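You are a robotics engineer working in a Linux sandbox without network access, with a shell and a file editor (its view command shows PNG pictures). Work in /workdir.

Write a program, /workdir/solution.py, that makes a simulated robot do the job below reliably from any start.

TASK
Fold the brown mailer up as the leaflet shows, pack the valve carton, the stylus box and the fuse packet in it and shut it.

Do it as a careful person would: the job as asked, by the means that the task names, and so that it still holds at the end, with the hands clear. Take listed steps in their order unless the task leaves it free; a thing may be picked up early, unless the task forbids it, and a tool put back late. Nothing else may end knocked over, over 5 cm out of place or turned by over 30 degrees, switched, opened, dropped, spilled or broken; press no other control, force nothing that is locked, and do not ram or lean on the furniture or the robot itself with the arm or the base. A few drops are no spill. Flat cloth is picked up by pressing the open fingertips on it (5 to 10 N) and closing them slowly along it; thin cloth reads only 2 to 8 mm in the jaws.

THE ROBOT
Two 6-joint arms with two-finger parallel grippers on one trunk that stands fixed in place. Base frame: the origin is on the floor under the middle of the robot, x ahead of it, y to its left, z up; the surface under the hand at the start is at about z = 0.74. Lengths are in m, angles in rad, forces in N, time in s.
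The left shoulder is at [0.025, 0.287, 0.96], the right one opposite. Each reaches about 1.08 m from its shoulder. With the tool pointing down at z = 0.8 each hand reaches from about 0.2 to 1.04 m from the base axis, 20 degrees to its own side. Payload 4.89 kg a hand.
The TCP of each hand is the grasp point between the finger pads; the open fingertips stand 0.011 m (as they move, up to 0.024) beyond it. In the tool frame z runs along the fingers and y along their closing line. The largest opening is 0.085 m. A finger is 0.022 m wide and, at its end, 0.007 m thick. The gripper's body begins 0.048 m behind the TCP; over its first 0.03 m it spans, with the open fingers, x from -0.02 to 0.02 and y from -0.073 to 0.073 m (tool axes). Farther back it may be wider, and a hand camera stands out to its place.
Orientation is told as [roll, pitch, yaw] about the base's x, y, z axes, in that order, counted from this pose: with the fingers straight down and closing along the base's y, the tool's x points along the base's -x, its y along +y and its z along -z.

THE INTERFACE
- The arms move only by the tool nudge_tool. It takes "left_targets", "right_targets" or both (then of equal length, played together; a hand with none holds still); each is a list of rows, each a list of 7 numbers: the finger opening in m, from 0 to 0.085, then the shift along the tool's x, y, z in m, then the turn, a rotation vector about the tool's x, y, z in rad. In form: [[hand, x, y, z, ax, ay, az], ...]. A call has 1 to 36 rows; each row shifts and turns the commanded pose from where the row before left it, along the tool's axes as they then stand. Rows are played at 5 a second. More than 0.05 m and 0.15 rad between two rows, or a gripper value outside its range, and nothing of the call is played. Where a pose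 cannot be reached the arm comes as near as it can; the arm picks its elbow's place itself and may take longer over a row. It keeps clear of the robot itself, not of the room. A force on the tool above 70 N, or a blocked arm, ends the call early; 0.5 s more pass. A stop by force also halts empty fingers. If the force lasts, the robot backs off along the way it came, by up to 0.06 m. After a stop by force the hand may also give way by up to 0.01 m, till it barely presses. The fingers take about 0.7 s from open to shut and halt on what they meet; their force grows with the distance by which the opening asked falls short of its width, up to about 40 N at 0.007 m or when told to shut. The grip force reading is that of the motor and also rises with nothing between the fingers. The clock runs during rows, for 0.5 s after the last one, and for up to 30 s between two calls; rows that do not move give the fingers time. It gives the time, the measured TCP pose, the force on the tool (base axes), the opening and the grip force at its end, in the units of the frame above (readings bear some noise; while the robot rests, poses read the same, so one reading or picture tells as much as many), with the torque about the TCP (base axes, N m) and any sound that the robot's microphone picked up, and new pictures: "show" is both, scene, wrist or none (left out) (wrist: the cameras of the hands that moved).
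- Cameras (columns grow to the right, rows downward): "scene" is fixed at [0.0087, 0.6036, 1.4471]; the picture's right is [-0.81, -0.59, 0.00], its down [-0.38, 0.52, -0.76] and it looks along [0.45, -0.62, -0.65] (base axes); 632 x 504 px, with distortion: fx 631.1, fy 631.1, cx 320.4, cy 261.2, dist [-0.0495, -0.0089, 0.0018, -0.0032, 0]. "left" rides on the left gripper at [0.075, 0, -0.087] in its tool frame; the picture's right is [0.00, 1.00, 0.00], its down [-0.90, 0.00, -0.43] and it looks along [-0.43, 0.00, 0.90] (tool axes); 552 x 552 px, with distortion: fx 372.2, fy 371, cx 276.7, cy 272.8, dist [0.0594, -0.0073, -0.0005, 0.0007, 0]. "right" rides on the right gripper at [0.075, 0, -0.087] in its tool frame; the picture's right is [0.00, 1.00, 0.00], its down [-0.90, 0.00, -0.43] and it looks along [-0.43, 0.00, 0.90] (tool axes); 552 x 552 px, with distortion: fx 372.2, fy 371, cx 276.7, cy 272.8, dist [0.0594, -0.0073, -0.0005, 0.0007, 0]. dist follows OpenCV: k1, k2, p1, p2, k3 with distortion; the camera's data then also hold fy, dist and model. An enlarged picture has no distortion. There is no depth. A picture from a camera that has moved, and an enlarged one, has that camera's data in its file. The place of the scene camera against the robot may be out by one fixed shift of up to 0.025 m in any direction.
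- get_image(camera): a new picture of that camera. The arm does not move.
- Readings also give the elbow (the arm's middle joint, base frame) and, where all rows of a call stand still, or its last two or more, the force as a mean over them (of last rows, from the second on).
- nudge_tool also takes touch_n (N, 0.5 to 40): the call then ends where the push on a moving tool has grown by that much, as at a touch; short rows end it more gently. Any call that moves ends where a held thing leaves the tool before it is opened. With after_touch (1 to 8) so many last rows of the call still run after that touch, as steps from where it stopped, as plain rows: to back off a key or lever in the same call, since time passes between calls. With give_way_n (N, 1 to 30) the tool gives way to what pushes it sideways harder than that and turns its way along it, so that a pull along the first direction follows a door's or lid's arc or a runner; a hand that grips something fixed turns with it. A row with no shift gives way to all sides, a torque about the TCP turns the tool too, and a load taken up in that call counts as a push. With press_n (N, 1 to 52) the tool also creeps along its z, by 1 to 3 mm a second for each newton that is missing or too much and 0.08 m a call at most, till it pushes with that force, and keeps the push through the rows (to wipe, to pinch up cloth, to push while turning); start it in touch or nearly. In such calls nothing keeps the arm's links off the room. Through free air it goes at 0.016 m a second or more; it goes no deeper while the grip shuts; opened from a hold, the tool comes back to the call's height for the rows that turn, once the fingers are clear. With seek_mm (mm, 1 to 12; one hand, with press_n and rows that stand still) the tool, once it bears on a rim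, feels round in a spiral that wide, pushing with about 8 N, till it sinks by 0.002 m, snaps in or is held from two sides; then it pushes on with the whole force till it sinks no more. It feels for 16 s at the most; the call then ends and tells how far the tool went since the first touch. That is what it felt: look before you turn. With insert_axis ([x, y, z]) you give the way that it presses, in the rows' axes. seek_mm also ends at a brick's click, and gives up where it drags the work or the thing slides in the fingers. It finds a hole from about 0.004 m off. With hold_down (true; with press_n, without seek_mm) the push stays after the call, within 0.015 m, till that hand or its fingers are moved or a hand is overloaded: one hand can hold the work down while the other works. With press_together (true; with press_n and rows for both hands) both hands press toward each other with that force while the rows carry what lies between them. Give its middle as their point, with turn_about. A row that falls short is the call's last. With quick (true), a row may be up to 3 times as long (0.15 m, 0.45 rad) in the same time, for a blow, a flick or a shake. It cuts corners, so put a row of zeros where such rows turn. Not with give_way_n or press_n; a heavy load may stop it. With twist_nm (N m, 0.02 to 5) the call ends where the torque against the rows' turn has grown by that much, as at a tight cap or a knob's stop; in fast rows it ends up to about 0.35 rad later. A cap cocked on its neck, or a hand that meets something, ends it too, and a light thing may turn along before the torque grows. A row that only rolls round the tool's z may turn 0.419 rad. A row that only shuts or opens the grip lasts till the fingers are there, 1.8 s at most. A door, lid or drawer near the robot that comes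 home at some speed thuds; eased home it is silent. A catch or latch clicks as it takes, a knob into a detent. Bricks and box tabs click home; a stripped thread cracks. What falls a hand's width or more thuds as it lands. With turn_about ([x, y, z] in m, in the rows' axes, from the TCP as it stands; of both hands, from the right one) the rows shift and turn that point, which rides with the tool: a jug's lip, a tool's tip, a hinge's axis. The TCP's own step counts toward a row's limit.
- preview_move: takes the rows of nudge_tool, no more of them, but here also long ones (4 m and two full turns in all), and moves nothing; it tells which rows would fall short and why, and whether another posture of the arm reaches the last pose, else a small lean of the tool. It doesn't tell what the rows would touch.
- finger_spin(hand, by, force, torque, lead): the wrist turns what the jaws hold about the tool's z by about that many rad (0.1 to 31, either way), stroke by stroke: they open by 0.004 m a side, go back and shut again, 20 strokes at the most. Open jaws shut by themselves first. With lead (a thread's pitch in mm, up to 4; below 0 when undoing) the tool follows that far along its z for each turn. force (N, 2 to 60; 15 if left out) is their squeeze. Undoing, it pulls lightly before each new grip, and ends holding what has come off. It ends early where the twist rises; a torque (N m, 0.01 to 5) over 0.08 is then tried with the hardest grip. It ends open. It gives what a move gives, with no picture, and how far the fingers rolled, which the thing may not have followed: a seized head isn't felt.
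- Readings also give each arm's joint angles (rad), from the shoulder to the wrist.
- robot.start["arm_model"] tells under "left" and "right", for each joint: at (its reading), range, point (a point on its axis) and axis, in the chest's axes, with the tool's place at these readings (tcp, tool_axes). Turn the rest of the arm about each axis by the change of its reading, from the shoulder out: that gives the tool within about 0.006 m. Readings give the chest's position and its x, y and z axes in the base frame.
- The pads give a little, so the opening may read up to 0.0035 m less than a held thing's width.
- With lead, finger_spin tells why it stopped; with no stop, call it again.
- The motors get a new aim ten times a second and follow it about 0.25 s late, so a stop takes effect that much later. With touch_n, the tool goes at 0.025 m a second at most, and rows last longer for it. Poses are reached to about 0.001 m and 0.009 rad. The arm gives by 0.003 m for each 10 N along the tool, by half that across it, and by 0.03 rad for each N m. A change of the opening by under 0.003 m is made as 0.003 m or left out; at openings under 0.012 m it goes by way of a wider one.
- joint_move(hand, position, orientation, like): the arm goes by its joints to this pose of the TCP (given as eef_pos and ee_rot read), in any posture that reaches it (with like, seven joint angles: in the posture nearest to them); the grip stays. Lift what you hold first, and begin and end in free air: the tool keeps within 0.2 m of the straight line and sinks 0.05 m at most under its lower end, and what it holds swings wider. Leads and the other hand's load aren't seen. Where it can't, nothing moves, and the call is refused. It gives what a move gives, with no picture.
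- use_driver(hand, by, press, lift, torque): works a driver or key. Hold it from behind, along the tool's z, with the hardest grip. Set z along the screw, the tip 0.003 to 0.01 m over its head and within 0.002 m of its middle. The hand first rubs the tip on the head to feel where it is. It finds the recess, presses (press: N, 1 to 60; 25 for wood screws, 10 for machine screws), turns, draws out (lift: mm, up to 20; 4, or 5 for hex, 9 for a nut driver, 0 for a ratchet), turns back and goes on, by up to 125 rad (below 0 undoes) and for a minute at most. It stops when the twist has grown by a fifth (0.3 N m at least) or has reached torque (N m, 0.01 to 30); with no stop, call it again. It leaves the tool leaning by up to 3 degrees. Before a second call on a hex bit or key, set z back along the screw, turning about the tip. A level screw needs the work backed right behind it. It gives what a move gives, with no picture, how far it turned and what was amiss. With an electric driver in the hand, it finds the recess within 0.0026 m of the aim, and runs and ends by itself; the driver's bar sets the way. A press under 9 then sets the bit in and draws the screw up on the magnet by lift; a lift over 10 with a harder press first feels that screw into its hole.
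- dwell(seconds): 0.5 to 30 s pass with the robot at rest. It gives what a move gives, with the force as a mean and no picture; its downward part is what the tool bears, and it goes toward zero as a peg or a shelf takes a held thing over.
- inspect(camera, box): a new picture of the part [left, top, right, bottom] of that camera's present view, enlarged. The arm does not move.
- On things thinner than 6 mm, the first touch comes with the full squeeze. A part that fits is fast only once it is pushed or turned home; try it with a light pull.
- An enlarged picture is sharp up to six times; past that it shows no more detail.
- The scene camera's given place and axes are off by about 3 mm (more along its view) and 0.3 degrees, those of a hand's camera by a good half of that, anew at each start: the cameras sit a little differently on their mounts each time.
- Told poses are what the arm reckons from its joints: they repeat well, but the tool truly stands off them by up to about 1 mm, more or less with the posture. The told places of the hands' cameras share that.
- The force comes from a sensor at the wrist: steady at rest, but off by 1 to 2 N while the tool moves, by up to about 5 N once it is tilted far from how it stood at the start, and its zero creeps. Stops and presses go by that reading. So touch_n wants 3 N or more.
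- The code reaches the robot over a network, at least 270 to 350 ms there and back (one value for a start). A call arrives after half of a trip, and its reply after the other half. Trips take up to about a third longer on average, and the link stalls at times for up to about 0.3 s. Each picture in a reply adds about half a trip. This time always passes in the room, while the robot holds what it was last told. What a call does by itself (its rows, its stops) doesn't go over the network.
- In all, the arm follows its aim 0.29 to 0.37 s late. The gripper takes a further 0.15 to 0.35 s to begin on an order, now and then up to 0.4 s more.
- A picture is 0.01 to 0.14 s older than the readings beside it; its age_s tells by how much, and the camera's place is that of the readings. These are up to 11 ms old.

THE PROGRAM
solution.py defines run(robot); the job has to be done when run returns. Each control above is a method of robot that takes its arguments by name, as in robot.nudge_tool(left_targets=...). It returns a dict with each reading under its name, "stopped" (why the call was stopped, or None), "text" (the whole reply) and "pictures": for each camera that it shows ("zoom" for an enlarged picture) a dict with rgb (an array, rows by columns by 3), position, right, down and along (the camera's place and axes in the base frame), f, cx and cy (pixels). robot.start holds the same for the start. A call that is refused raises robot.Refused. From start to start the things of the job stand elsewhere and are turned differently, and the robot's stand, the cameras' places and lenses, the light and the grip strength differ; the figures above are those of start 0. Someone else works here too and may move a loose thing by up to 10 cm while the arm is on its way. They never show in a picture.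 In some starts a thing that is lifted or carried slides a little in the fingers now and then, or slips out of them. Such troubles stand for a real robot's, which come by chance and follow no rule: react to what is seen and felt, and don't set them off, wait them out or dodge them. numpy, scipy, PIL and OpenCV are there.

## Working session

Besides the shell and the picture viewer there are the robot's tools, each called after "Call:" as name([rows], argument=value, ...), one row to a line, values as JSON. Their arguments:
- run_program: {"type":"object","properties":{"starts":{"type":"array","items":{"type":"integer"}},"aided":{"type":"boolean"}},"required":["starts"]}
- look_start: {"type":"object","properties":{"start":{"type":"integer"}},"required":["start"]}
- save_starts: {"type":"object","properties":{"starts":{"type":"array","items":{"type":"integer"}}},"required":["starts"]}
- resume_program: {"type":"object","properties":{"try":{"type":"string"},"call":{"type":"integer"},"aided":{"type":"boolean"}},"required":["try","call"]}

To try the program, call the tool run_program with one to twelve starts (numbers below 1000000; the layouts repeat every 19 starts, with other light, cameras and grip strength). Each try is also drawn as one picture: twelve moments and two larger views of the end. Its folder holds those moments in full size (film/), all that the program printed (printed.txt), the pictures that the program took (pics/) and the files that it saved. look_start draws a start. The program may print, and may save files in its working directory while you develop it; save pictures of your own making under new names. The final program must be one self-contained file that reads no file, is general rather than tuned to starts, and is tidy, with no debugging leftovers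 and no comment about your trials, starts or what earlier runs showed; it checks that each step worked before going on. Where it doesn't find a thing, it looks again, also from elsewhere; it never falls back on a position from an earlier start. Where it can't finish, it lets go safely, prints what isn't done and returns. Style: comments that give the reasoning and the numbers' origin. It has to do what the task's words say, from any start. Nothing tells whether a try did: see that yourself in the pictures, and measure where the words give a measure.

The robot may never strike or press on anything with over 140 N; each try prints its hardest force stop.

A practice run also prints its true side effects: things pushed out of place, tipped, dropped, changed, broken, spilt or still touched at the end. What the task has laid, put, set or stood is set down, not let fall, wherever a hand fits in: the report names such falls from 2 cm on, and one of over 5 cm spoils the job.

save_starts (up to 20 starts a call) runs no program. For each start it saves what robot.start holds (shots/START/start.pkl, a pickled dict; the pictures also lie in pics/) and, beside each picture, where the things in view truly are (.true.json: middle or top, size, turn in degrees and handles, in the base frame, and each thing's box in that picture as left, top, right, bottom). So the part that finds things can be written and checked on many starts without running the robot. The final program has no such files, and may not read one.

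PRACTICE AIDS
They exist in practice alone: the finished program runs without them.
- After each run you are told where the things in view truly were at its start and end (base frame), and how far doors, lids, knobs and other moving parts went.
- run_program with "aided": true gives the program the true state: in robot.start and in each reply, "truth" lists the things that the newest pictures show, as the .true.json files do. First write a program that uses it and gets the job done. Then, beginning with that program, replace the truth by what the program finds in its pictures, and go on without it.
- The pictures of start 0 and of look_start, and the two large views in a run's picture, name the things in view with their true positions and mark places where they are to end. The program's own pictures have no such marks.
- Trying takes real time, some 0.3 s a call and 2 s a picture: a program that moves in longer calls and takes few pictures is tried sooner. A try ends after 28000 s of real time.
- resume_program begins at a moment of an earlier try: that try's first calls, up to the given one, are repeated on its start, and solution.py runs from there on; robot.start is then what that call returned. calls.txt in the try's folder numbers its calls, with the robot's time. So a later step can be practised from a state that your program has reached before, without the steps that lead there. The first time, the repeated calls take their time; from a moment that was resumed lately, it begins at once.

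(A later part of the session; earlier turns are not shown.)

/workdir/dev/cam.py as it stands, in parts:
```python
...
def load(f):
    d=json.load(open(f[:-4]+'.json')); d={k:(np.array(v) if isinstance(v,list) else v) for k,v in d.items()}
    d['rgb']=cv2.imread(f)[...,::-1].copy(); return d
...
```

```bash
cd /workdir; cat dev/panels.py dev/aid.py; cat dev/lib.py
```

```text
def mirror(poly):
    return [(-x, y) for x, y in poly]


def both(half):
    return half + mirror(half)[::-1]


EAR = [(85, 55), (127.3, 55), (131.3, 59.3), (131.3, 92.3), (106, 106), (85, 107.5)]
PANELS = {  # name: parent, point on the crease, axis, outline
    'floor': (None, None, None, both([(88.2, -51.5), (88.2, 51.5)])),
    'front wall': ('floor', (0, -51.5), -EX, both([(0, -101), (6.5, -103.5), (9, -109.7), (85, -109.7), (85, -51.5)])),
    'back wall': ('floor', (0, 51.5), EX, both([(85, 51.5), (85, 109.7)])),
    'lid': ('back wall', (0, 109.7), EX, both([(77, 109.7), (77, 209.2)])),
    'tuck flap': ('lid', (0, 209.2), EX, both([(73, 209.2), (73, 240), (71.3, 248.4), (66.5, 255.5), (59.4, 260.3), (51, 262)])),
}
for side, k in (('left', -1), ('right', 1)):
    def sided(poly, k=k):
        return [(k * x, y) for x, y in poly]
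    PANELS.update({
        side + ' front ear': ('front wall', (85 * k, 0), -k * EY, sided([(x, -y) for x, y in EAR])),
        side + ' back ear': ('back wall', (85 * k, 0), -k * EY, sided(EAR)),
        side + ' outer wall': ('floor', (88.2 * k, 0), -k * EY, sided([(88.2, -53.5), (146.4, -53.5), (146.4, 53.5), (88.2, 53.5)])),
        side + ' wall top': (side + ' outer wall', (146.4 * k, 0), -k * EY, sided([(146.4, -49.8), (153.2, -49.5), (153.2, 49.5), (146.4, 49.8)])),
        side + ' inner wall': (side + ' wall top', (153.2 * k, 0), -k * EY, sided([(153.2, -49.5), (209, -46.4), (209, 46.4), (153.2, 49.5)])),
        side + ' lid wing': ('lid', (77 * k, 0), -k * EY, sided([(77, 112), (85, 112.7), (93, 116), (101, 121.5), (110, 131), (118, 141), (126, 153.5), (126, 185), (77, 203.3)])),
    })


def placed(ang):
    """Each panel's turn and shift (mm, mailer frame) from the flat blank's mid plane."""
    out = {'floor': (np.eye(3), np.array([0, 0, T / 2]))}
    for n, (par, piv, ax, _) in PANELS.items():
        if par:
            Rp, tp = out[par]
            R = rot(ax, ang.get(n, 0.0))
            p = np.array([*piv, 0.0])
            out[n] = (Rp @ R, tp + Rp @ (p - R @ p))
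    return out


def on(ang, name, x, y, z=0.0):
    R, t = placed(ang)[name]
    return R @ np.array([x, y, z], float) + t



SH = {'left': 'L', 'right': 'R', 'front': 'f', 'back': 'b', 'outer': 'out', 'inner': 'in', 'wall': '', 'top': 'top', 'ear': 'e', 'lid': 'lid', 'wing': 'w', 'tuck': 'tuck', 'flap': ''}
PIV = {'front wall': (0, -51.5), 'back wall': (0, 51.5), 'lid': (0, 109.7), 'tuck flap': (0, 209.2)}
for side, k in (('left', -1), ('right', 1)):
    PIV.update({side + ' front ear': (85 * k, -81.3), side + ' back ear': (85 * k, 81.3), side + ' outer wall': (88.2 * k, 0), side + ' wall top': (146.4 * k, 0),
                side + ' inner wall': (153.2 * k, 0), side + ' lid wing': (77 * k, 157.8)})


def true_state(g):
    ang = {n[13:]: t['now'] for n, t in g.truth.items() if 'now' in t}
    m = g.seen.get('brown mailer') or g.truth['brown mailer']
    A, B = [np.zeros(2)], [np.array(m['centre'][:2]) * 1000]
    for n, t in g.seen.items():
        if 'now' in t:
            par = PANELS[n[13:]][0]
            chain = True
            while par != 'floor':
                chain &= 'brown mailer ' + par in g.seen
                par = PANELS[par][0]
            if chain:
                A.append(on(ang, n[13:], *PIV[n[13:]])[:2]); B.append(np.array(t['pivot'][:2]) * 1000)
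    A, B = np.array(A), np.array(B)
    a, b = A - A.mean(0), B - B.mean(0)
    yaw = np.degrees(np.arctan2((a[:, 0] * b[:, 1] - a[:, 1] * b[:, 0]).sum(), (a * b).sum())) if len(A) > 3 else m['yaw']
    o = B.mean(0) - rot(EZ, yaw)[:2, :2] @ A.mean(0)
    return Frame(*o, yaw), ang


def rep(g, tag, only=None, h=None):
    out = {''.join(SH[w] for w in n.split()[2:]).replace('lidw', 'w'): t['now'] for n, t in g.seen.items() if 'now' in t}
    s = ' '.join(f'{k}={v:.0f}' for k, v in sorted(out.items()) if (only is None and abs(v) > 1.5) or (only and k in only.split()))
    F, _ = true_state(g)
    F0 = getattr(g, 'F0', F); g.F0 = F
    d = F0.inv(F.o)
    m = g.seen.get('brown mailer', {})
    if np.hypot(*d[:2]) > 0.7 or abs(F.yaw - F0.yaw) > 0.4: s += f' | d {d[0]:.1f},{d[1]:.1f},{F.yaw - F0.yaw:.1f}'
    if m.get('tilt', 0) > 1: s += f" tilt {m['tilt']}"
    if h: s += ' F' + str(np.round(g.force(h) @ F.M).astype(int))
    print(f'[{g.calls}] {tag}: {s}')

TIP = np.array([(x, y, 0.0) for x in (-11, 11) for y in (-7, 7)] + [(x, y, -6.0) for x in (-8, 8) for y in (-12, 12)])


def state(g, k=1):
    F, ang = true_state(g)
    return F.side(k), ang


def let_go(g, h):
    g.resync(h)
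    a = g.cmd[h]
    w = a.w + 10 * (a.w > 0)
    g.play({h: [a.moved(w=w), a.moved(EZ * 10, w=w), a.moved(EZ * 20, w=w), a.moved(EZ * 25, w=w), a.moved(EZ * 25, w=w)]})
    g.resync(h)


def hold(g, h, pose_at, z=150):
    g.play({h: g.over(h, pose_at(14), z) + [pose_at(10), pose_at(7), pose_at(4)]})
    g.press(h, 35, -EZ, rows=6, hold_down=True)


def against(S, P, n, cam, lean):
    """Shut fingertips bearing on the plane through P with outward normal n."""
    V = TIP @ attitude(cam + 180, lean).T
    return S.tool(P - (V[:4 if abs(attitude(cam + 180, lean)[:, 0] @ n) > 0.95 else 8] @ n).min() * n, cam, lean)


def find_table(g, h, at, z):
    a = at(8)
    g.play({h: g.over(h, a, z) + [a] * 2})
    g.go(h, at(-5), touch_n=4, step=2)
    return g.pose(h).p[2] - at(0).p[2] - 0.3


def drag(g, h, F, to, grab=(0, 0), z=120):
    at = lambda F, z: F.tool([*grab, z], -90, (0, 0), 70)
    g.play({h: g.over(h, at(F, 12), z) + [at(F, 8), at(F, 4)]})
    g.press(h, 20, -EZ, rows=4)
    dz = g.cmd[h].p[2] - at(F, 0).p[2]
    g.press(h, 20, -EZ, path=g.path(h, [at(to, dz)], 12, 4))
    let_go(g, h)


def prise(g, S, h, edge, n, cam, to, z=150, preload=5.0, hinge=None):
    """edge(deg): the edge's underside at this angle. n: outward normal."""
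    n = np.array(n, float)
    def at(t, out, dz, pre=0):
        E = edge(t)
        c, s = cs(t)
        return against(S, E + n * out + EZ * dz - pre * (n * c + EZ * s), n, cam, (0, 0))
    dz = find_table(g, h, lambda z: at(0, 7, z), z)
    p = at(0, 0, dz, preload)
    g.go(h, at(0, 6, dz), p, p, step=4)
    f0 = g.force(h) @ S.M @ n
    g.play({h: [at(t, 0, dz, preload + t / 30) for t in np.linspace(0, to, 9)[1:]]})
    f1 = g.force(h) @ S.M
    rep(g, f'prise dz {dz:.1f} F {f0:.1f} {np.round(f1, 1)}')
    g.go(h, at(to, 10, dz + 10), at(to, 40, dz + 5), step=10)
    rep(g, 'rest')


def back_wall(g):
    S, ang = state(g); h = S.near
    hold(g, S.far, lambda z: S.tool([10, 0, z], 180, (-25, 0), 50, at=(11, 0, 0)))
    def side(t, out, dz=0):
        E = on({'back wall': t, 'lid': min(10, t * 0.7)}, 'lid', 73, 222, -T / 2)
        return S.tool(E + EX * out + EZ * dz, -90, (np.interp(t, [0, 12, 50], [3.5, 12, 25]), 0), 50, at=(0, -25, 0))
    dz = find_table(g, h, lambda z: side(0, 7, z), 150)
    p = side(0, -4.5, dz)
    g.go(h, side(0, 6, dz), p, p, step=4); rep(g, f'pre {dz:.1f}', h=h)
    g.go(h, *[side(u, -4.5 - min(u, 25) * 0.08, dz) for u in (2, 5, 9, 14, 20, 27, 34, 41, 48, 55, 62, 70)]); rep(g, 'S70', h=h)
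    g.go(h, side(60, -5), side(50, -4), side(42, -3), side(36, 0), side(32, 10), side(32, 70), step=20); rep(g, 'rest')
    S, ang = state(g)
    let_go(g, S.far)
    hold(g, S.far, lambda z: S.tool([-172, 0, z], 180, (-15, 0), 50, at=(11, 0, 0)), 45)
    def push(t, lid=8, out=0):
        lam = np.interp(t, [40, 80, 120], [25, 5, 0])
        E = on({'back wall': t, 'lid': lid}, 'lid', 96, 200, -T / 2)
        c, s = cs(max(t + lid, 90 - lam))
        return S.tool(E - 20 * np.array([0, c, s]) + EY * out, 0, (0, lam), 50, at=(0, -25, 0))
    t = ang['back wall'] - 4
    g.go(h, push(t, 0, 20).moved(S.M @ [50, 0, 20]), push(t, 0, 20), push(t, 0, 0))
    g.go(h, *[push(u) for u in np.arange(t, 139, 7)[1:]], push(139), push(139), show='both'); rep(g, 'peak', h=h)
    g.go(h, *[push(u) for u in np.arange(132, 55, -8)], push(58).moved(S.M @ [70, 0, 0]), show='both'); rep(g, 'rest')


def sound(g):
    return ''.join(' SOUND ' + l for l in g.last['text'].split('\n') if 'sound' in l.lower() or 'click' in l)


def repf(g, tag, h, only):
    out = {''.join(SH[w] for w in n.split()[2:]).replace('lidw', 'w'): t['now'] for n, t in g.seen.items() if 'now' in t}
    F, _ = true_state(g)
    F0 = getattr(g, 'F0', F); g.F0 = F
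    d = F0.inv(F.o)
    mv = f' | d {d[0]:.1f},{d[1]:.1f},{F.yaw - F0.yaw:.1f}' if np.hypot(*d[:2]) > 0.7 or abs(F.yaw - F0.yaw) > 0.4 else ''
    print(f'[{g.calls}] {tag}', ' '.join(f'{k}={out[k]:.0f}' for k in only.split() if k in out), 'F', np.round(g.force(h) @ F.M, 1), f'w {g.width(h):.0f}' + mv + sound(g))


FINGER = np.array([(0, 0, 0), (0, 7, 0), (0, 12, -6)], float)


def wait(g, s):
    while s > 0:
        g.note(g.robot.dwell(seconds=min(s, 30))); s -= 30


def hold_panel(g, S):
    hold(g, S.far, lambda z: S.tool([-172, 0, z], 180, (-15, 0), 50, at=(11, 0, 0)), 100)


def hold_floor(g, S):
    hold(g, S.far, lambda z: against(S, np.array([-20, 1, z]), EZ, -132, (-10, -6)), 110)


def hold_rim(g, S):
    hold(g, S.far, lambda z: S.tool([-89.5, -18, z + 58], 180, (-15, 0), 36, at=(-3.5, 0, 0)), 130)


def seat(g, S):
    h = S.near
    at = lambda z: S.tool([85, -5, z], -90)
    g.play({h: g.over(h, at(70), 90) + [at(70)] * 2})
    g.go(h, at(54), step=2, touch_n=22); repf(g, f'seat {S.inv(g.pose(h).tips)[2]:.1f}', h, 'Rtop Ltop')
    g.go(h, at(70), at(110))


def wall_push(S, end, t, out=0):
    ky = 1 if end == 'back' else -1
    name = end + ' wall'
    R, _ = placed({name: t})[name]
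    lean = (np.interp(t, [120, 160], [48, 35]), ky * np.interp(t, [50, 80, 110], [38, 18, 0]))
    return against(S, on({name: t}, name, 58, ky * 98, -T / 2 - out), -R[:, 2], -90, lean)


def crease_back(g, S, t0, peak, secs):
    h = S.near
    at = lambda t, out=0: wall_push(S, 'back', t, out)
    a = at(t0, 10)
    g.play({h: g.over(h, a.moved(S.M @ [110, 0, 20]), 100)})
    g.go(h, a, step=25)
    g.go(h, *[at(u) for u in np.arange(t0, peak, 7)], at(peak), at(peak)); repf(g, f'peak {peak}', h, 'b Rbe Lbe')
    wait(g, secs)
    g.go(h, *[at(u) for u in np.arange(peak, 65, -6)], at(65), at(65).moved(S.M @ [110, 0, 20]), show='both'); rep(g, 'rest')


def front_push(S, t, out=0):
    lean = (15, -np.interp(t, [30, 80, 120], [15, 8, 5]))
    R, p = placed({'front wall': t})['front wall']
    if t < 90 + lean[1]:
        up = -attitude(90, lean)[:, 2]
        P, n = on({'front wall': t}, 'front wall', -22, -109.7, -T / 2) - up * np.interp(t, [15, 30], [8, 14]), attitude(90, lean)[:, 0]
    else:
        P, n = on({'front wall': t}, 'front wall', -22, -97.7, -T / 2), -R[:, 2]
    return against(S, P - EY * out, n, -90, lean)


def front_wall(g, peak=152, secs=30):
    S, ang = state(g); h = S.near
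    hold(g, S.far, lambda z: S.tool([-55, 15, z], -90, (-35, -5), at=(0, 7, 0)), 100)
    edge = lambda t: on({'front wall': t}, 'front wall', -22, -109.7, -T / 2)
    g.play({h: g.over(h, S.tool([170, -100, 150], -90), 150)})
    prise(g, S, h, edge, -EY, -90, 55, 80)
    S, ang = state(g)
    push = lambda t, out=0: front_push(S, t, out)
    t = 22
    g.go(h, push(t, 20).moved(EZ * 30), push(t, 20), push(t, 0))
    g.go(h, *[push(u) for u in np.arange(t, peak, 6)], push(peak), push(peak)); repf(g, f'F{peak}', h, 'f Rfe Lfe')
    wait(g, secs)
    g.go(h, *[push(u) for u in np.arange(peak, 70, -7)], push(70, 30), push(70, 30).moved(EZ * 60), show='both'); rep(g, 'rest')


def ear(g, S, end, tilt=84, peak=165, secs=10):
    h = S.near
    name, wall = f'right {end} ear', f'{end} wall'
    ky = 1 if end == 'back' else -1
    knots = [0, 25, 50, 90, 110, 166]
    cam, lx, ly = {'back': ([0, -30, -60, -60, -90, -90], [38, 35, 30, 30, 20, 20], [15, 10, 0, -5, -12, -15]),
                   'front': ([-90, -75, -60, -60, -90, -90], [40, 35, 30, 30, 35, 30], [-15, -12, 0, 0, 0, 5])}[end]
    def at(phi):
        a = {wall: tilt, name: phi}
        R, _ = placed(a)[name]
        f = lambda v: np.interp(phi, knots, v)
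        return against(S, on(a, name, 85 + 34, ky * (51.5 + 15), -T / 2), -R[:, 2], f(cam), (f(lx), f(ly)))
    a = at(-50)
    g.play({h: g.over(h, a.moved(S.M @ [40, 0, 10]), 100) + [a.moved(S.M @ [20, 0, 3]), a]})
    last = -50
    for to in (50, peak):
        g.go(h, *[at(u) for u in np.linspace(last, to, 11)[1:]], at(to)); repf(g, f'{end}{to}', h, 'b f Rbe Rfe Lbe Lfe Rw Lw'); last = to
    wait(g, secs)
    g.go(h, *[at(u) for u in np.linspace(peak, 75, 9)[1:]], at(75).moved(S.M @ [35, 0, 0]), show='wrist'); rep(g, 'rest')


def side_lift(g, S):
    h = S.near; sd = 'RL'[S.k < 0]; only = f'{sd}out {sd}top {sd}in'
    def at(x, z, lean=0, up=0):
        return S.tool([x, 0, z], 0, (lean, 0), 0, at=(-11, 0, -up))
    dz = find_table(g, h, lambda z: at(219, z), 100)
    p = at(209, dz)
    g.go(h, at(218, dz), p, p, step=4); repf(g, f'pre {dz:.1f}', h, only)
    P = [at(209 - z * z / 155, z + dz) for z in (4, 9, 15, 22, 28, 33)]
    g.go(h, *P, P[-1]); repf(g, 'up', h, only)
    g.go(h, *[at(209 - z * z / 155 + o, z + dz) for z, o in ((27, 0), (21, .5), (15, 1), (11, 2), (8, 4), (6, 8))], at(220, 3), at(220, dz), show='wrist'); repf(g, 'down', h, only)
    def arc(t, r, lean):
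        c, s = cs(t)
        return at(88.2 + r * c, r * s + dz, lean, 10)
    P = [arc(*t) for t in ((4.8, 122, 0), (4.8, 120.5, 0), (8, 120, 3), (12, 120, 12), (16, 119.5, 22), (21, 119, 32), (28, 118, 40), (35, 116, 45), (42, 114, 45), (50, 112, 45), (60, 112, 45), (70, 112, 45), (80, 112, 45))]
    g.go(h, *P, P[-1]); repf(g, 'top', h, only)
    g.go(h, *[arc(t, 112, 45) for t in (70, 60, 50, 40, 30)], arc(28, 150, 45), step=20, show='wrist'); rep(g, 'rest')


def side_roll(g, S):
    h = S.near; sd = 'RL'[S.k < 0]; only = f'{sd}out {sd}top {sd}in {sd}be {sd}fe b f'
    def at(c1, c2, c3, s, lean, xo=None):
        a = {'right outer wall': c1, 'right wall top': c2, 'right inner wall': c3}
        n = -placed(a)['right inner wall'][0][:, 2]
        P = on(a, 'right inner wall', 153.2 + s, 0, -T / 2)
        V = FINGER @ attitude(90, (lean, 0)).T
        P = P - V[np.argmin(V @ n)]
        w = 60 if xo is None else (xo - P[0]) / cs(lean)[0]
        return S.tool(P, -90, (lean, -8), w, at=(0, w / 2, 0))
    g.go(h, at(35, 0, 0, 46, 20).moved(S.M @ [50, 0, 40]), at(30, 0, 0, 46, 20).moved(S.M @ [50, 0, 0]), at(35, 0, 0, 46, 20), show='both')
    g.go(h, *[at(*wp) for wp in ((50, 3, 3, 46, 20), (70, 5, 5, 46, 15), (90, 7, 6, 48, 10), (92, 15, 12, 50, 10), (92, 35, 13, 50, 10))], step=8)
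    for wp in ((92, 60, 13, 50, 10), (91, 80, 13, 46, 10), (90, 96, 14, 42, 10),
               (90, 98, 30, 42, 8, 91), (90, 98, 45, 42, 5, 91), (90, 95, 62, 42, 3, 91), (90, 86, 82, 42, 0, 90.5), (90, 82, 94, 42, 0, 90), (90, 86, 96, 42, 0, 89.5)):
        p = at(*wp)
        g.go(h, p, p, step=8); repf(g, str(wp[:3]), h, only)
    for z in (17, 14):
        p = S.tool([85, 0, z], -90, (0, -8), 7)
        g.go(h, p, p, p, step=8); repf(g, f'z {z}', h, only)
    at = lambda z: S.tool([85, 0, z], -90, (0, -8), 30)
    g.go(h, at(14), at(14), at(14), at(120), show='both'); rep(g, 'rest')


def right_walls(g, S):
    h = S.near
    at = lambda t, out=0: wall_push(S, 'back', t, out)
    g.play({h: g.over(h, at(70, 10).moved(S.M @ [110, 0, 20]), 100)})
    g.go(h, at(70, 10), at(80), at(88), at(96), at(96), step=25); repf(g, 'back', h, 'b f')
    g.go(h, at(90), at(84), at(78), at(72), at(70, 10).moved(S.M @ [110, 0, 20]), step=25)
    at = lambda t, out=0: front_push(S, t, out).moved(S.M @ [75, 0, 0])
    g.play({h: g.over(h, at(70, 10), 100)})
    g.go(h, at(80), at(88), at(96), at(96)); repf(g, 'front', h, 'b f')
    g.go(h, at(88), at(80), at(70, 10), at(70, 10).moved(EZ * 70), show='both'); rep(g, 'rest')


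BOX = {n: 90 for n in PANELS if 'wall' in n or 'ear' in n}


def flap_pose(S, phi, w, out=0, tilt=87):
    a = {'back wall': tilt, 'tuck flap': phi}
    return S.tool(on(a, 'tuck flap', 73 - 26 + out, 209.2 + 36), 180 + tilt - 90 + phi, (90, 0), 0).moved(w=w)


def fold_flap(g, S, peak=105):
    h = S.near
    a = flap_pose(S, 0, 60, 60)
    g.play({h: g.over(h, a, 180)})
    g.go(h, flap_pose(S, 0, 60), flap_pose(S, 0, 60), step=20, show='wrist')
    g.go(h, *[flap_pose(S, 0, 0)] * 6); repf(g, 'pinch', h, 'b lid tuck')
    for ps in (np.arange(0, 50, 6), np.linspace(50, peak, 9)):
        g.go(h, *[flap_pose(S, p, 0) for p in ps]); repf(g, f'flap {ps[-1]}', h, 'b lid tuck')
    g.go(h, *[flap_pose(S, p, 0) for p in np.linspace(peak, 60, 7)]); repf(g, 'back', h, 'b lid tuck')
    g.go(h, *[flap_pose(S, 60, 30)] * 4, flap_pose(S, 60, 30, 60), show='both'); rep(g, 'rest')


def wing_pose(S, om):
    f = lambda v: np.interp(om, [0, 30, 90, 130, 170], v)
    a = {'back wall': f([87, 90, 88, 84, 81]), 'lid': f([0, 8, 0, -3, -6]), 'right lid wing': om}
    R, _ = placed(a)['right lid wing']
    return against(S, on(a, 'right lid wing', 77 + 36, 109.7 + 48, -T / 2), -R[:, 2], f([180, 180, 165, 145, 130]), (f([55, 55, 55, 50, 42]), f([5, 0, -18, -38, -50]))), a


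def fold_wing(g, S, peak=165):
    h = S.near
    at = lambda om: wing_pose(S, om)[0]
    a = at(-30)
    g.play({h: g.over(h, a.moved(S.M @ [50, 0, 20]), 130) + [a.moved(S.M @ [25, 0, 5]), a]})
    last = -30
    for to in (30, 100, peak):
        g.go(h, *[at(u) for u in np.linspace(last, to, 9)[1:]], at(to)); repf(g, f'wing {to}', h, 'b lid tuck Rw Lw'); last = to
    g.go(h, *[at(u) for u in np.linspace(peak, 75, 10)[1:]], at(75).moved(S.M @ [45, 0, 10]), show='both'); rep(g, 'rest')


def close_lid(g, S):
    h = S.near
    def at(L, phi, s, out=0):
        a = {'back wall': 88, 'lid': L, 'tuck flap': phi}
        n = -placed(a)['tuck flap'][0][:, 2]
        lean = (12, -np.interp(L + phi, [70, 170], [0, 32]))
        V = TIP[:4] @ attitude(90, lean).T
        return S.tool(on(a, 'tuck flap', 15, 209.2 + s, -T / 2 - out) - V[np.argmin(V @ n)], -90, lean)
    g.play({h: g.over(h, at(0, 50, 44, 12), 230)})
    for ks in (((0, 53, 44), (5, 65, 44), (10, 76, 44), (15, 82, 36), (30, 88, 35)), ((45, 92, 33),), ((50, 104, 32),), ((55, 110, 32),), ((62, 108, 32),), ((68, 104, 30),)):
        g.go(h, *[at(*k) for k in ks], at(*ks[-1]), step=8); repf(g, str(ks[-1]), h, 'b f lid tuck Rw Lw')
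    g.go(h, at(68, 104, 30, 25), at(68, 104, 30, 25).moved(EZ * 70), step=8, show='both'); rep(g, 'in')
    def top(L, out=0):
        return S.tool(on({'back wall': 88, 'lid': L}, 'lid', 0, 109.7 + 85, -T / 2 - out), -90, (12, 0), at=(11, 0, 0))
    g.go(h, top(58, 15))
    for L in (70, 78, 86, 92, 95):
        g.go(h, top(L), top(L), step=5); repf(g, f'lid {L}', h, 'b f lid tuck Rw Lw')
    g.go(h, top(85), top(85).moved(EZ * 100), step=8, show='both'); rep(g, 'shut')
```

```bash
cd /workdir; for f in i2 k1 k2 k3 lay cam collmm tile; do echo "#### $f"; cat dev/$f.py; done; cat dev/off.sh dev/mk.sh
```

```text
#### i2

def run(robot):
    g = Rig(robot)
    F, _ = true_state(g)
    g.play({'left': g.path('left', [F.tool([-150, 50, 300], -90, (0, -20), 50)]), 'right': g.path('right', [F.tool([150, 50, 300], -90, (0, -20), 50)])}, show='both')
    rep(g, 'start')
    back_wall(g)
    let_go(g, 'left')
    F, _ = true_state(g)
    drag(g, 'left', F, Frame(500, 0, -90), (0, -10), 80); F, _ = true_state(g); print('dragged', np.round(F.o), round(F.yaw, 1))
    g.go('right', F.tool([200, 0, 200]), show='both')
    front_wall(g)
    for end in ('back', 'front'):
        S, ang = state(g)
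        ear(g, S, ang, end)
#### k1

def run(robot):
    g = Rig(robot)
    g.note(robot.get_image(camera='right'))
    S, ang = state(g)
    g.go('right', S.tool([170, 20, 200], -90, (20, -20)), show='both'); rep(g, 'start')
    let_go(g, 'left')
    F, _ = true_state(g)
    drag(g, 'left', F, Frame(500, 0, -90), (0, -10), 80); F, _ = true_state(g); print('dragged', np.round(F.o), round(F.yaw, 1))
    S, ang = state(g)
    hold_panel(g, S)
    crease_back(g, S, 60, 157, 60)
    let_go(g, 'left')
    front_wall(g, 154, 60)
    for end in ('back', 'front'):
        S, ang = state(g)
        ear(g, S, end)
#### k2

def run(robot):
    g = Rig(robot)
    g.cmd['left'].w = g.cmd['right'].w = 0
    g.note(robot.get_image(camera='right'))
    S, ang = state(g)
    let_go(g, 'left')
    g.play({'left': g.over('left', S.tool([-200, -20, 200], -90, (-20, -10)), 200), 'right': g.over('right', S.tool([200, -20, 200], -90, (20, -10)), 200)}, show='both')
    S, ang = state(g, -1)
    hold_floor(g, S); rep(g, 'held')
    for end in ('back', 'front'):
        S, ang = state(g, -1)
        ear(g, S, end, 82, 163, 0)
    right_walls(g, S)
    S, ang = state(g, -1)
    side_lift(g, S)
    S, ang = state(g, -1)
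    side_roll(g, S)
#### k3

def run(robot):
    g = Rig(robot)
    g.cmd['left'].w = 30; g.cmd['right'].w = 0
    g.note(robot.get_image(camera='left'))
    S, ang = state(g)
    let_go(g, 'right')
    g.play({'left': g.over('left', S.tool([-200, -20, 200], -90, (-20, -10)), 200), 'right': g.over('right', S.tool([200, -20, 200], -90, (20, -10)), 200)}, show='both')
    S, ang = state(g)
    hold_floor(g, S); rep(g, 'held')
    S, ang = state(g)
    side_lift(g, S)
    S, ang = state(g)
    side_roll(g, S)
    seat(g, S)
    let_go(g, 'left')
    g.go('right', S.tool([200, -20, 200], -90, (20, -10)))
    S, ang = state(g)
    seat(g, S.side(-1))
    hold_rim(g, S); rep(g, 'held')
    fold_flap(g, S)
    fold_wing(g, S)
    let_go(g, 'left')
    g.go('left', S.tool([-200, -20, 200], -90, (-20, -10)))
    S, ang = state(g, -1)
    hold_rim(g, S); rep(g, 'held')
    fold_wing(g, S)
    S, ang = state(g, -1)
    close_lid(g, S)
    let_go(g, 'right')
    wait(g, 20); rep(g, 'end')
#### lay
import json,glob,pickle
for n in range(19):
    T={}
    for f in glob.glob(f'shots/{n}/pics/*.true.json'):
        d=json.load(open(f))
        d=d if isinstance(d,list) else d.get('things',d)
        for t in d: T[t['name']]=t
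    s=f'{n:2d} '
    for k in ('brown mailer','mailer leaflet','valve carton','stylus box','fuse packet'):
        t=T.get(k); s+= f"{k[:4]} {t['centre'][0]:.2f},{t['centre'][1]:.2f},{t.get('yaw',0):.0f} | " if t else f'{k[:4]} - | '
    print(s)
s=pickle.load(open('shots/0/start.pkl','rb'))
print([j['range'] for j in s['arm_model']['left']['joints']] if 'joints' in s['arm_model']['left'] else s['arm_model']['left'])
#### cam
import json,cv2,numpy as np
def load(f):
    d=json.load(open(f[:-4]+'.json')); d={k:(np.array(v) if isinstance(v,list) else v) for k,v in d.items()}
    d['rgb']=cv2.imread(f)[...,::-1].copy(); return d
def project(pic,P):
    q=np.asarray(P,float)-pic['position']
    z=q@pic['along']; x=q@pic['right']/z; y=q@pic['down']/z
    d=pic.get('dist')
    if d is not None:
        k1,k2,p1,p2,k3=d; r2=x*x+y*y; s=1+r2*(k1+r2*(k2+r2*k3))
        x,y=x*s+2*p1*x*y+p2*(r2+2*x*x), y*s+p1*(r2+2*y*y)+2*p2*x*y
    return np.stack([pic['cx']+pic['f']*x,pic['cy']+pic.get('fy',pic['f'])*y],-1)
def ortho(pic,o,u,v,ur,vr,s,grid=10):
    U,V=np.meshgrid(np.arange(ur[0],ur[1],1/s),np.arange(vr[1],vr[0],-1/s))
    P=o+U[...,None]*u/1000+V[...,None]*v/1000
    px=project(pic,P).astype(np.float32)
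    m=cv2.remap(pic['rgb'][...,::-1],px[...,0],px[...,1],cv2.INTER_CUBIC).copy()
    if grid:
        o2=m.copy()
        for a in range(int(np.ceil(ur[0]/grid))*grid,ur[1],grid):
            x=int(round((a-ur[0])*s)); cv2.line(o2,(x,0),(x,m.shape[0]),(255,255,0) if a%50 else (255,0,0),1)
        for a in range(int(np.ceil(vr[0]/grid))*grid,vr[1],grid):
            y=int(round((vr[1]-a)*s)); cv2.line(o2,(0,y),(m.shape[1],y),(255,255,0) if a%50 else (255,0,0),1)
        m=cv2.addWeighted(m,0.7,o2,0.3,0)
        for a in range(int(np.ceil(ur[0]/50))*50,ur[1],50): cv2.putText(m,str(a),(int((a-ur[0])*s),12),0,0.45,(255,255,255),1)
        for a in range(int(np.ceil(vr[0]/50))*50,vr[1],50): cv2.putText(m,str(a),(0,int((vr[1]-a)*s)),0,0.45,(255,255,255),1)
    return m
#### collmm
"""Offline clearance between a gripper and the mailer's panels (mm)."""
def _seg(y, s, a, b, r):
    a, b = np.array(a, float), np.array(b, float); d = b - a
    t = np.clip(((y - a[0]) * d[0] + (s - a[1]) * d[1]) / (d @ d), 0, 1)
    return np.hypot(y - a[0] - t * d[0], s - a[1] - t * d[1]) - r
def _ext(*ds):
    d = np.stack(ds); return np.linalg.norm(np.maximum(d, 0), axis=0) + np.minimum(d.max(0), 0)
def _rng(v, a, b): return np.maximum(a - v, v - b)
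def grip_sdf(q, w):
    """q in tool axes from the TCP, mm."""
    e = reach(w); h = w / 2
    x, y, s = q[:, 0], np.abs(q[:, 1]), -q[:, 2]; ax = np.abs(x); t = s + e
    top = (np.interp(h, [0, 20, 42.5], [56, 60, 63]), np.interp(h, [0, 20, 42.5], [64, 75, 88]))
    c, sn = cs(25.5); u = (x - 75) * c + (s - 87) * -sn; v = (x - 75) * sn + (s - 87) * c
    return {
        'tip': _ext(ax - 11, _rng(y, h, h + 7), _rng(t, 0, 12)),
        'step': _ext(ax - 8, _rng(y, h, h + 12), _rng(t, 6, 12)),
        'pad': _ext(ax - 11, _rng(y, h, h + 12), _rng(t, 12, 38)),
        'knuckle': _ext(ax - 14, _seg(y, t, (h + 7, 45), (h + 24, 48), 7)),
        'coupler': _ext(ax - 14, _seg(y, s, (h + 24, 48 - e), top, 6.5)),
        'link': _ext(ax - 19.5, _seg(y, s, (h + 7, 52 - e), (13, 82), 6)),
        'palm': _ext(ax - 20, y - np.clip(15 + (s - 48), 15, 42), _rng(s, 48, 100)),
        'body': _ext(np.hypot(x, y) - np.clip(25 + (s - 88) * 0.7, 25, 40), _rng(s, 88, 200)),
        'wrist': _ext(np.hypot(x, y) - 50, _rng(s, 190, 300)),
        'camera': np.minimum(_ext(np.abs(u) - 16, y - 16, _rng(v, -3, 36)), _ext(y - 12, _seg(x, s, (38, 122), (72, 108), 5))),
    }
_S = {}
for _n, (_, _, _, _poly) in PANELS.items():
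    P = np.array(_poly, np.float32); pts = []
    for a, b in zip(P, np.roll(P, -1, 0)):
        k = int(np.linalg.norm(b - a) / 2) + 1; pts += [a + (b - a) * i / k for i in range(k)]
    for x in np.arange(P[:, 0].min(), P[:, 0].max(), 4):
        for y in np.arange(P[:, 1].min(), P[:, 1].max(), 4):
            if cv2.pointPolygonTest(P, (float(x), float(y)), False) > 0: pts.append((x, y))
    _S[_n] = np.c_[np.array(pts), np.zeros(len(pts))]
_G = np.stack(np.meshgrid(np.arange(-450, 450, 8.), np.arange(-300, 300, 8.), [-T / 2]), -1).reshape(-1, 3)
def clear(F, pose, ang, n=3, skip=()):
    p, R, w = pose.p, pose.R, pose.w; pl = placed(ang); out = []
    groups = [(k, _S[k] @ pl[k][0].T + pl[k][1]) for k in PANELS] + [('table', _G)]
    for k, pts in groups:
        q = (pts @ F.M.T + F.o - p) @ R
        for part, d in grip_sdf(q, w).items():
            if (k, part) not in skip and (None, part) not in skip: out.append((round(float(d.min()) - T / 2, 1), k, part))
    out.sort(); seen = set(); res = []
    for o in out:
        if o[1] not in seen: seen.add(o[1]); res.append(o)
    return res[:n]
def grip_pts(pose):
    p, R, w = pose.p, pose.R, pose.w
    g = np.stack(np.meshgrid(np.arange(-52, 105, 4.), np.arange(-76, 77, 4.), np.arange(-300, 26, 4.)), -1).reshape(-1, 3)
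    d = np.min(list(grip_sdf(g, w).values()), 0)
    return g[(d < 0.5) & (d > -4)] @ R.T + p
def hands_gap(a, b):
    q = (grip_pts(a) - b.p) @ b.R
    return min((round(float(d.min())), k) for k, d in grip_sdf(q, b.w).items())
#### tile
import sys,cv2,numpy as np,os
out=sys.argv[1]; cols=int(sys.argv[2]); W=int(sys.argv[3]); fs=sys.argv[4:]
ims=[]
for f in fs:
    m=cv2.imread(f); s=W/max(m.shape[:2]); m=cv2.resize(m,None,fx=s,fy=s,interpolation=cv2.INTER_AREA if s<1 else cv2.INTER_CUBIC)
    c=np.zeros((W,W,3),np.uint8); c[:m.shape[0],:m.shape[1]]=m[:W,:W]
    cv2.putText(c,os.path.basename(f)[:-4],(4,16),0,0.5,(0,255,255),1); ims.append(c)
while len(ims)%cols: ims.append(np.zeros_like(ims[0]))
cv2.imwrite(out,np.vstack([np.hstack(ims[i:i+cols]) for i in range(0,len(ims),cols)]))
#!/bin/bash
cd /workdir/dev; cat rig.py panels.py aid.py lib.py collmm.py - > /tmp/off.py; python /tmp/off.py
#!/bin/bash
cd /workdir/dev; cat rig.py panels.py aid.py lib.py "$@" > ../solution.py; python -m py_compile ../solution.py
```

```bash
cd /workdir; python3 dev/lay.py; ls shots/2 shots/2/pics; cat shots/2/pics/000_left.json; python3 - <<'E'
import json
d=json.load(open('/workdir/shots/2/pics/000_scene.true.json'))
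for t in d if isinstance(d,list) else d.get('things',d):
    if 'now' not in t: print(t)
E
```

```text
 0 brow 0.41,-0.08,-67 | mail 0.84,-0.14,-75 | valv 0.56,0.31,30 | styl 0.65,-0.36,80 | fuse 0.34,-0.34,-169 | 
 1 brow 0.53,-0.03,54 | mail 0.86,-0.01,-101 | valv 0.52,0.28,-11 | styl 0.54,-0.28,-18 | fuse 0.67,-0.17,22 | 
 2 brow 0.48,-0.01,-82 | mail - | valv 0.56,0.31,87 | styl 0.49,-0.28,95 | fuse 0.41,-0.30,-67 | 
 3 brow 0.47,0.00,-76 | mail - | valv 0.55,0.25,-52 | styl 0.69,-0.33,125 | fuse 0.51,-0.31,-66 | 
 4 brow 0.37,-0.03,-90 | mail 0.73,-0.15,-93 | valv 0.31,0.24,-150 | styl 0.47,-0.22,-80 | fuse 0.47,-0.34,-43 | 
 5 brow 0.35,-0.01,-84 | mail 0.76,-0.02,-80 | valv 0.42,0.22,57 | styl - | fuse 0.45,-0.29,-85 | 
 6 brow 0.42,-0.05,-60 | mail 0.79,0.07,-82 | valv 0.46,0.25,29 | styl 0.65,-0.26,-68 | fuse 0.57,-0.28,-100 | 
 7 brow 0.36,0.05,-122 | mail 0.79,-0.02,-79 | valv 0.32,0.29,-158 | styl 0.50,-0.29,136 | fuse 0.59,-0.21,90 | 
 8 brow 0.41,-0.04,-118 | mail - | valv 0.43,0.24,107 | styl 0.49,-0.28,174 | fuse 0.35,-0.29,-100 | 
 9 brow 0.60,0.04,-126 | mail - | valv 0.76,0.25,-176 | styl 0.84,-0.24,-2 | fuse 0.65,-0.27,-12 | 
10 brow 0.49,0.02,-127 | mail 0.93,0.05,-80 | valv 0.56,0.32,-151 | styl 0.72,-0.35,15 | fuse 0.80,-0.22,-170 | 
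11 brow 0.54,-0.10,-121 | mail - | valv 0.74,0.12,-53 | styl 0.76,-0.33,107 | fuse 0.55,-0.31,-74 | 
12 brow 0.41,-0.02,-92 | mail - | valv 0.62,0.20,164 | styl 0.53,-0.22,-169 | fuse 0.42,-0.30,42 | 
13 brow 0.47,-0.03,-106 | mail - | valv 0.60,0.30,-168 | styl 0.70,-0.20,142 | fuse 0.51,-0.31,38 | 
14 brow 0.42,-0.08,-115 | mail - | valv 0.64,0.33,72 | styl 0.50,-0.33,-114 | fuse 0.58,-0.35,-54 | 
15 brow 0.32,0.04,-105 | mail 0.77,-0.07,-93 | valv 0.48,0.34,-127 | styl 0.56,-0.20,36 | fuse 0.36,-0.19,159 | 
16 brow 0.49,-0.05,-97 | mail - | valv 0.58,0.29,174 | styl 0.79,-0.18,-177 | fuse 0.62,-0.35,12 | 
17 brow 0.47,-0.12,-96 | mail - | valv 0.57,0.13,-40 | styl 0.58,-0.34,-31 | fuse 0.44,-0.41,-152 | 
18 brow 0.43,0.07,-114 | mail 0.88,0.05,-85 | valv 0.67,0.25,-73 | styl 0.60,-0.31,-167 | fuse 0.70,-0.12,-77 | 
{'at': [0.25639, 0.34575, 0.0, 1.49976, 1.84429, 1.56975, 0.25744], 'range': [[-2.96706, 2.96706], [-1.65806, 1.95477], [0.0, 0.0], [0.03491, 2.86234], [-1.15192, 4.76475], [-2.96706, 2.96706], [-3.05433, 3.05433]], 'point': [[0.06, 0.42, 0.0], [0.025, 0.2865, 0.0], [0.025, 0.2865, 0.0], [0.1976, 0.3767, 0.3998], [0.5625, 0.281, 0.2935], [0.5303, 0.1582, 0.2935], [0.6269, 0.1327, 0.1933]], 'axis': [[0.0, 0.0, -1.0], [0.2536, 0.9673, 0.0], [0.0, 0.0, 0.0], [0.2536, 0.9673, 0.0], [-0.2536, -0.9673, 0.0], [0.9673, -0.2536, -0.0013], [0.0016, 0.0007, 1.0]], 'slides': [False, False, False, False, False, False, False], 'tcp': [0.6267, 0.1326, 0.0513], 'tool_axes': [[-1.0, -0.001, 0.0016], [-0.001, 1.0, -0.0007], [-0.0016, -0.0007, -1.0]]}
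shots/2:
pics
start.pkl

shots/2/pics:
000_left.json
000_left.png
000_left.true.json
000_right.json
000_right.png
000_right.true.json
000_scene.json
000_scene.png
000_scene.true.json
{"position": [0.447, 0.2031, 1.1674], "right": [-0.0041, 1.0, 0.001], "down": [0.9028, 0.0032, 0.4302], "along": [0.4302, 0.0026, -0.9028], "f": 372.2, "cx": 276.7, "cy": 272.8, "fy": 371.0, "dist": [0.0594, -0.0073, -0.0005, 0.0007, 0], "model": "radial", "age_s": 0.027}{'name': 'brown mailer', 'centre': [0.479, -0.013, 0.741], 'size': [0.176, 0.103, 0.003], 'yaw': -82.0, 'tilt': 0, 'foot_top_z': [0.74, 0.743], 'box': [340, 194, 410, 279]}
{'name': 'valve carton', 'centre': [0.555, 0.313, 0.752], 'size': [0.072, 0.024, 0.024], 'yaw': 87.0, 'tilt': 0, 'foot_top_z': [0.74, 0.764], 'box': [251, 361, 288, 419]}
{'name': 'brown mailer inside', 'top': [0.483, -0.012, 0.743], 'size': [0.132, 0.076], 'yaw': -82.0}
{'name': 'stylus box', 'centre': [0.491, -0.282, 0.749], 'size': [0.052, 0.036, 0.018], 'yaw': 95.0, 'tilt': 0, 'foot_top_z': [0.74, 0.758], 'box': [391, 119, 413, 144]}
{'name': 'fuse packet', 'centre': [0.405, -0.304, 0.748], 'size': [0.046, 0.038, 0.017], 'yaw': -67.0, 'tilt': 0, 'foot_top_z': [0.74, 0.757], 'box': [434, 122, 461, 145]}
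```

View /workdir/start0/pics/000_scene.png

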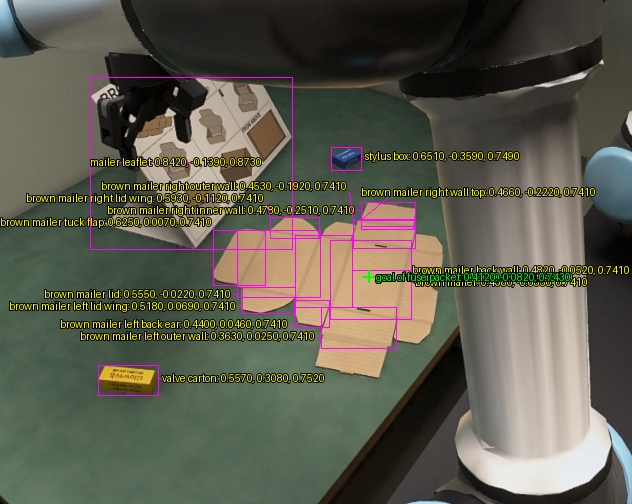

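```bash
cd /workdir; ls runs | tr '\n' ' '; ls pics | head -30; ls runs/001*/pics runs/002*/pics 2>/dev/null | grep png | tr '\n' ' '
```

```text
002_start1 003_start10 004_start12 005_start12 006_start12 007_start12 008_start12 009_start12 010_start12 011_start12 012_start12 013_start12 014_start12 015_start12 016_start12 017_start12 018_start12 019_start12 020_start12 021_start12 022_start12 023_start12 024_start12 025_start2 026_start2 027_start2 028_start2 029_start2 030_start2 031_start2 032_start2 033_start2 034_start2 035_start2 036_start2 037_start2 038_start2 039_start2 040_start2 041_start2 all_scene.png
leaf.png
t.png
t2.png
000_left.png 000_right.png 000_scene.png 
```

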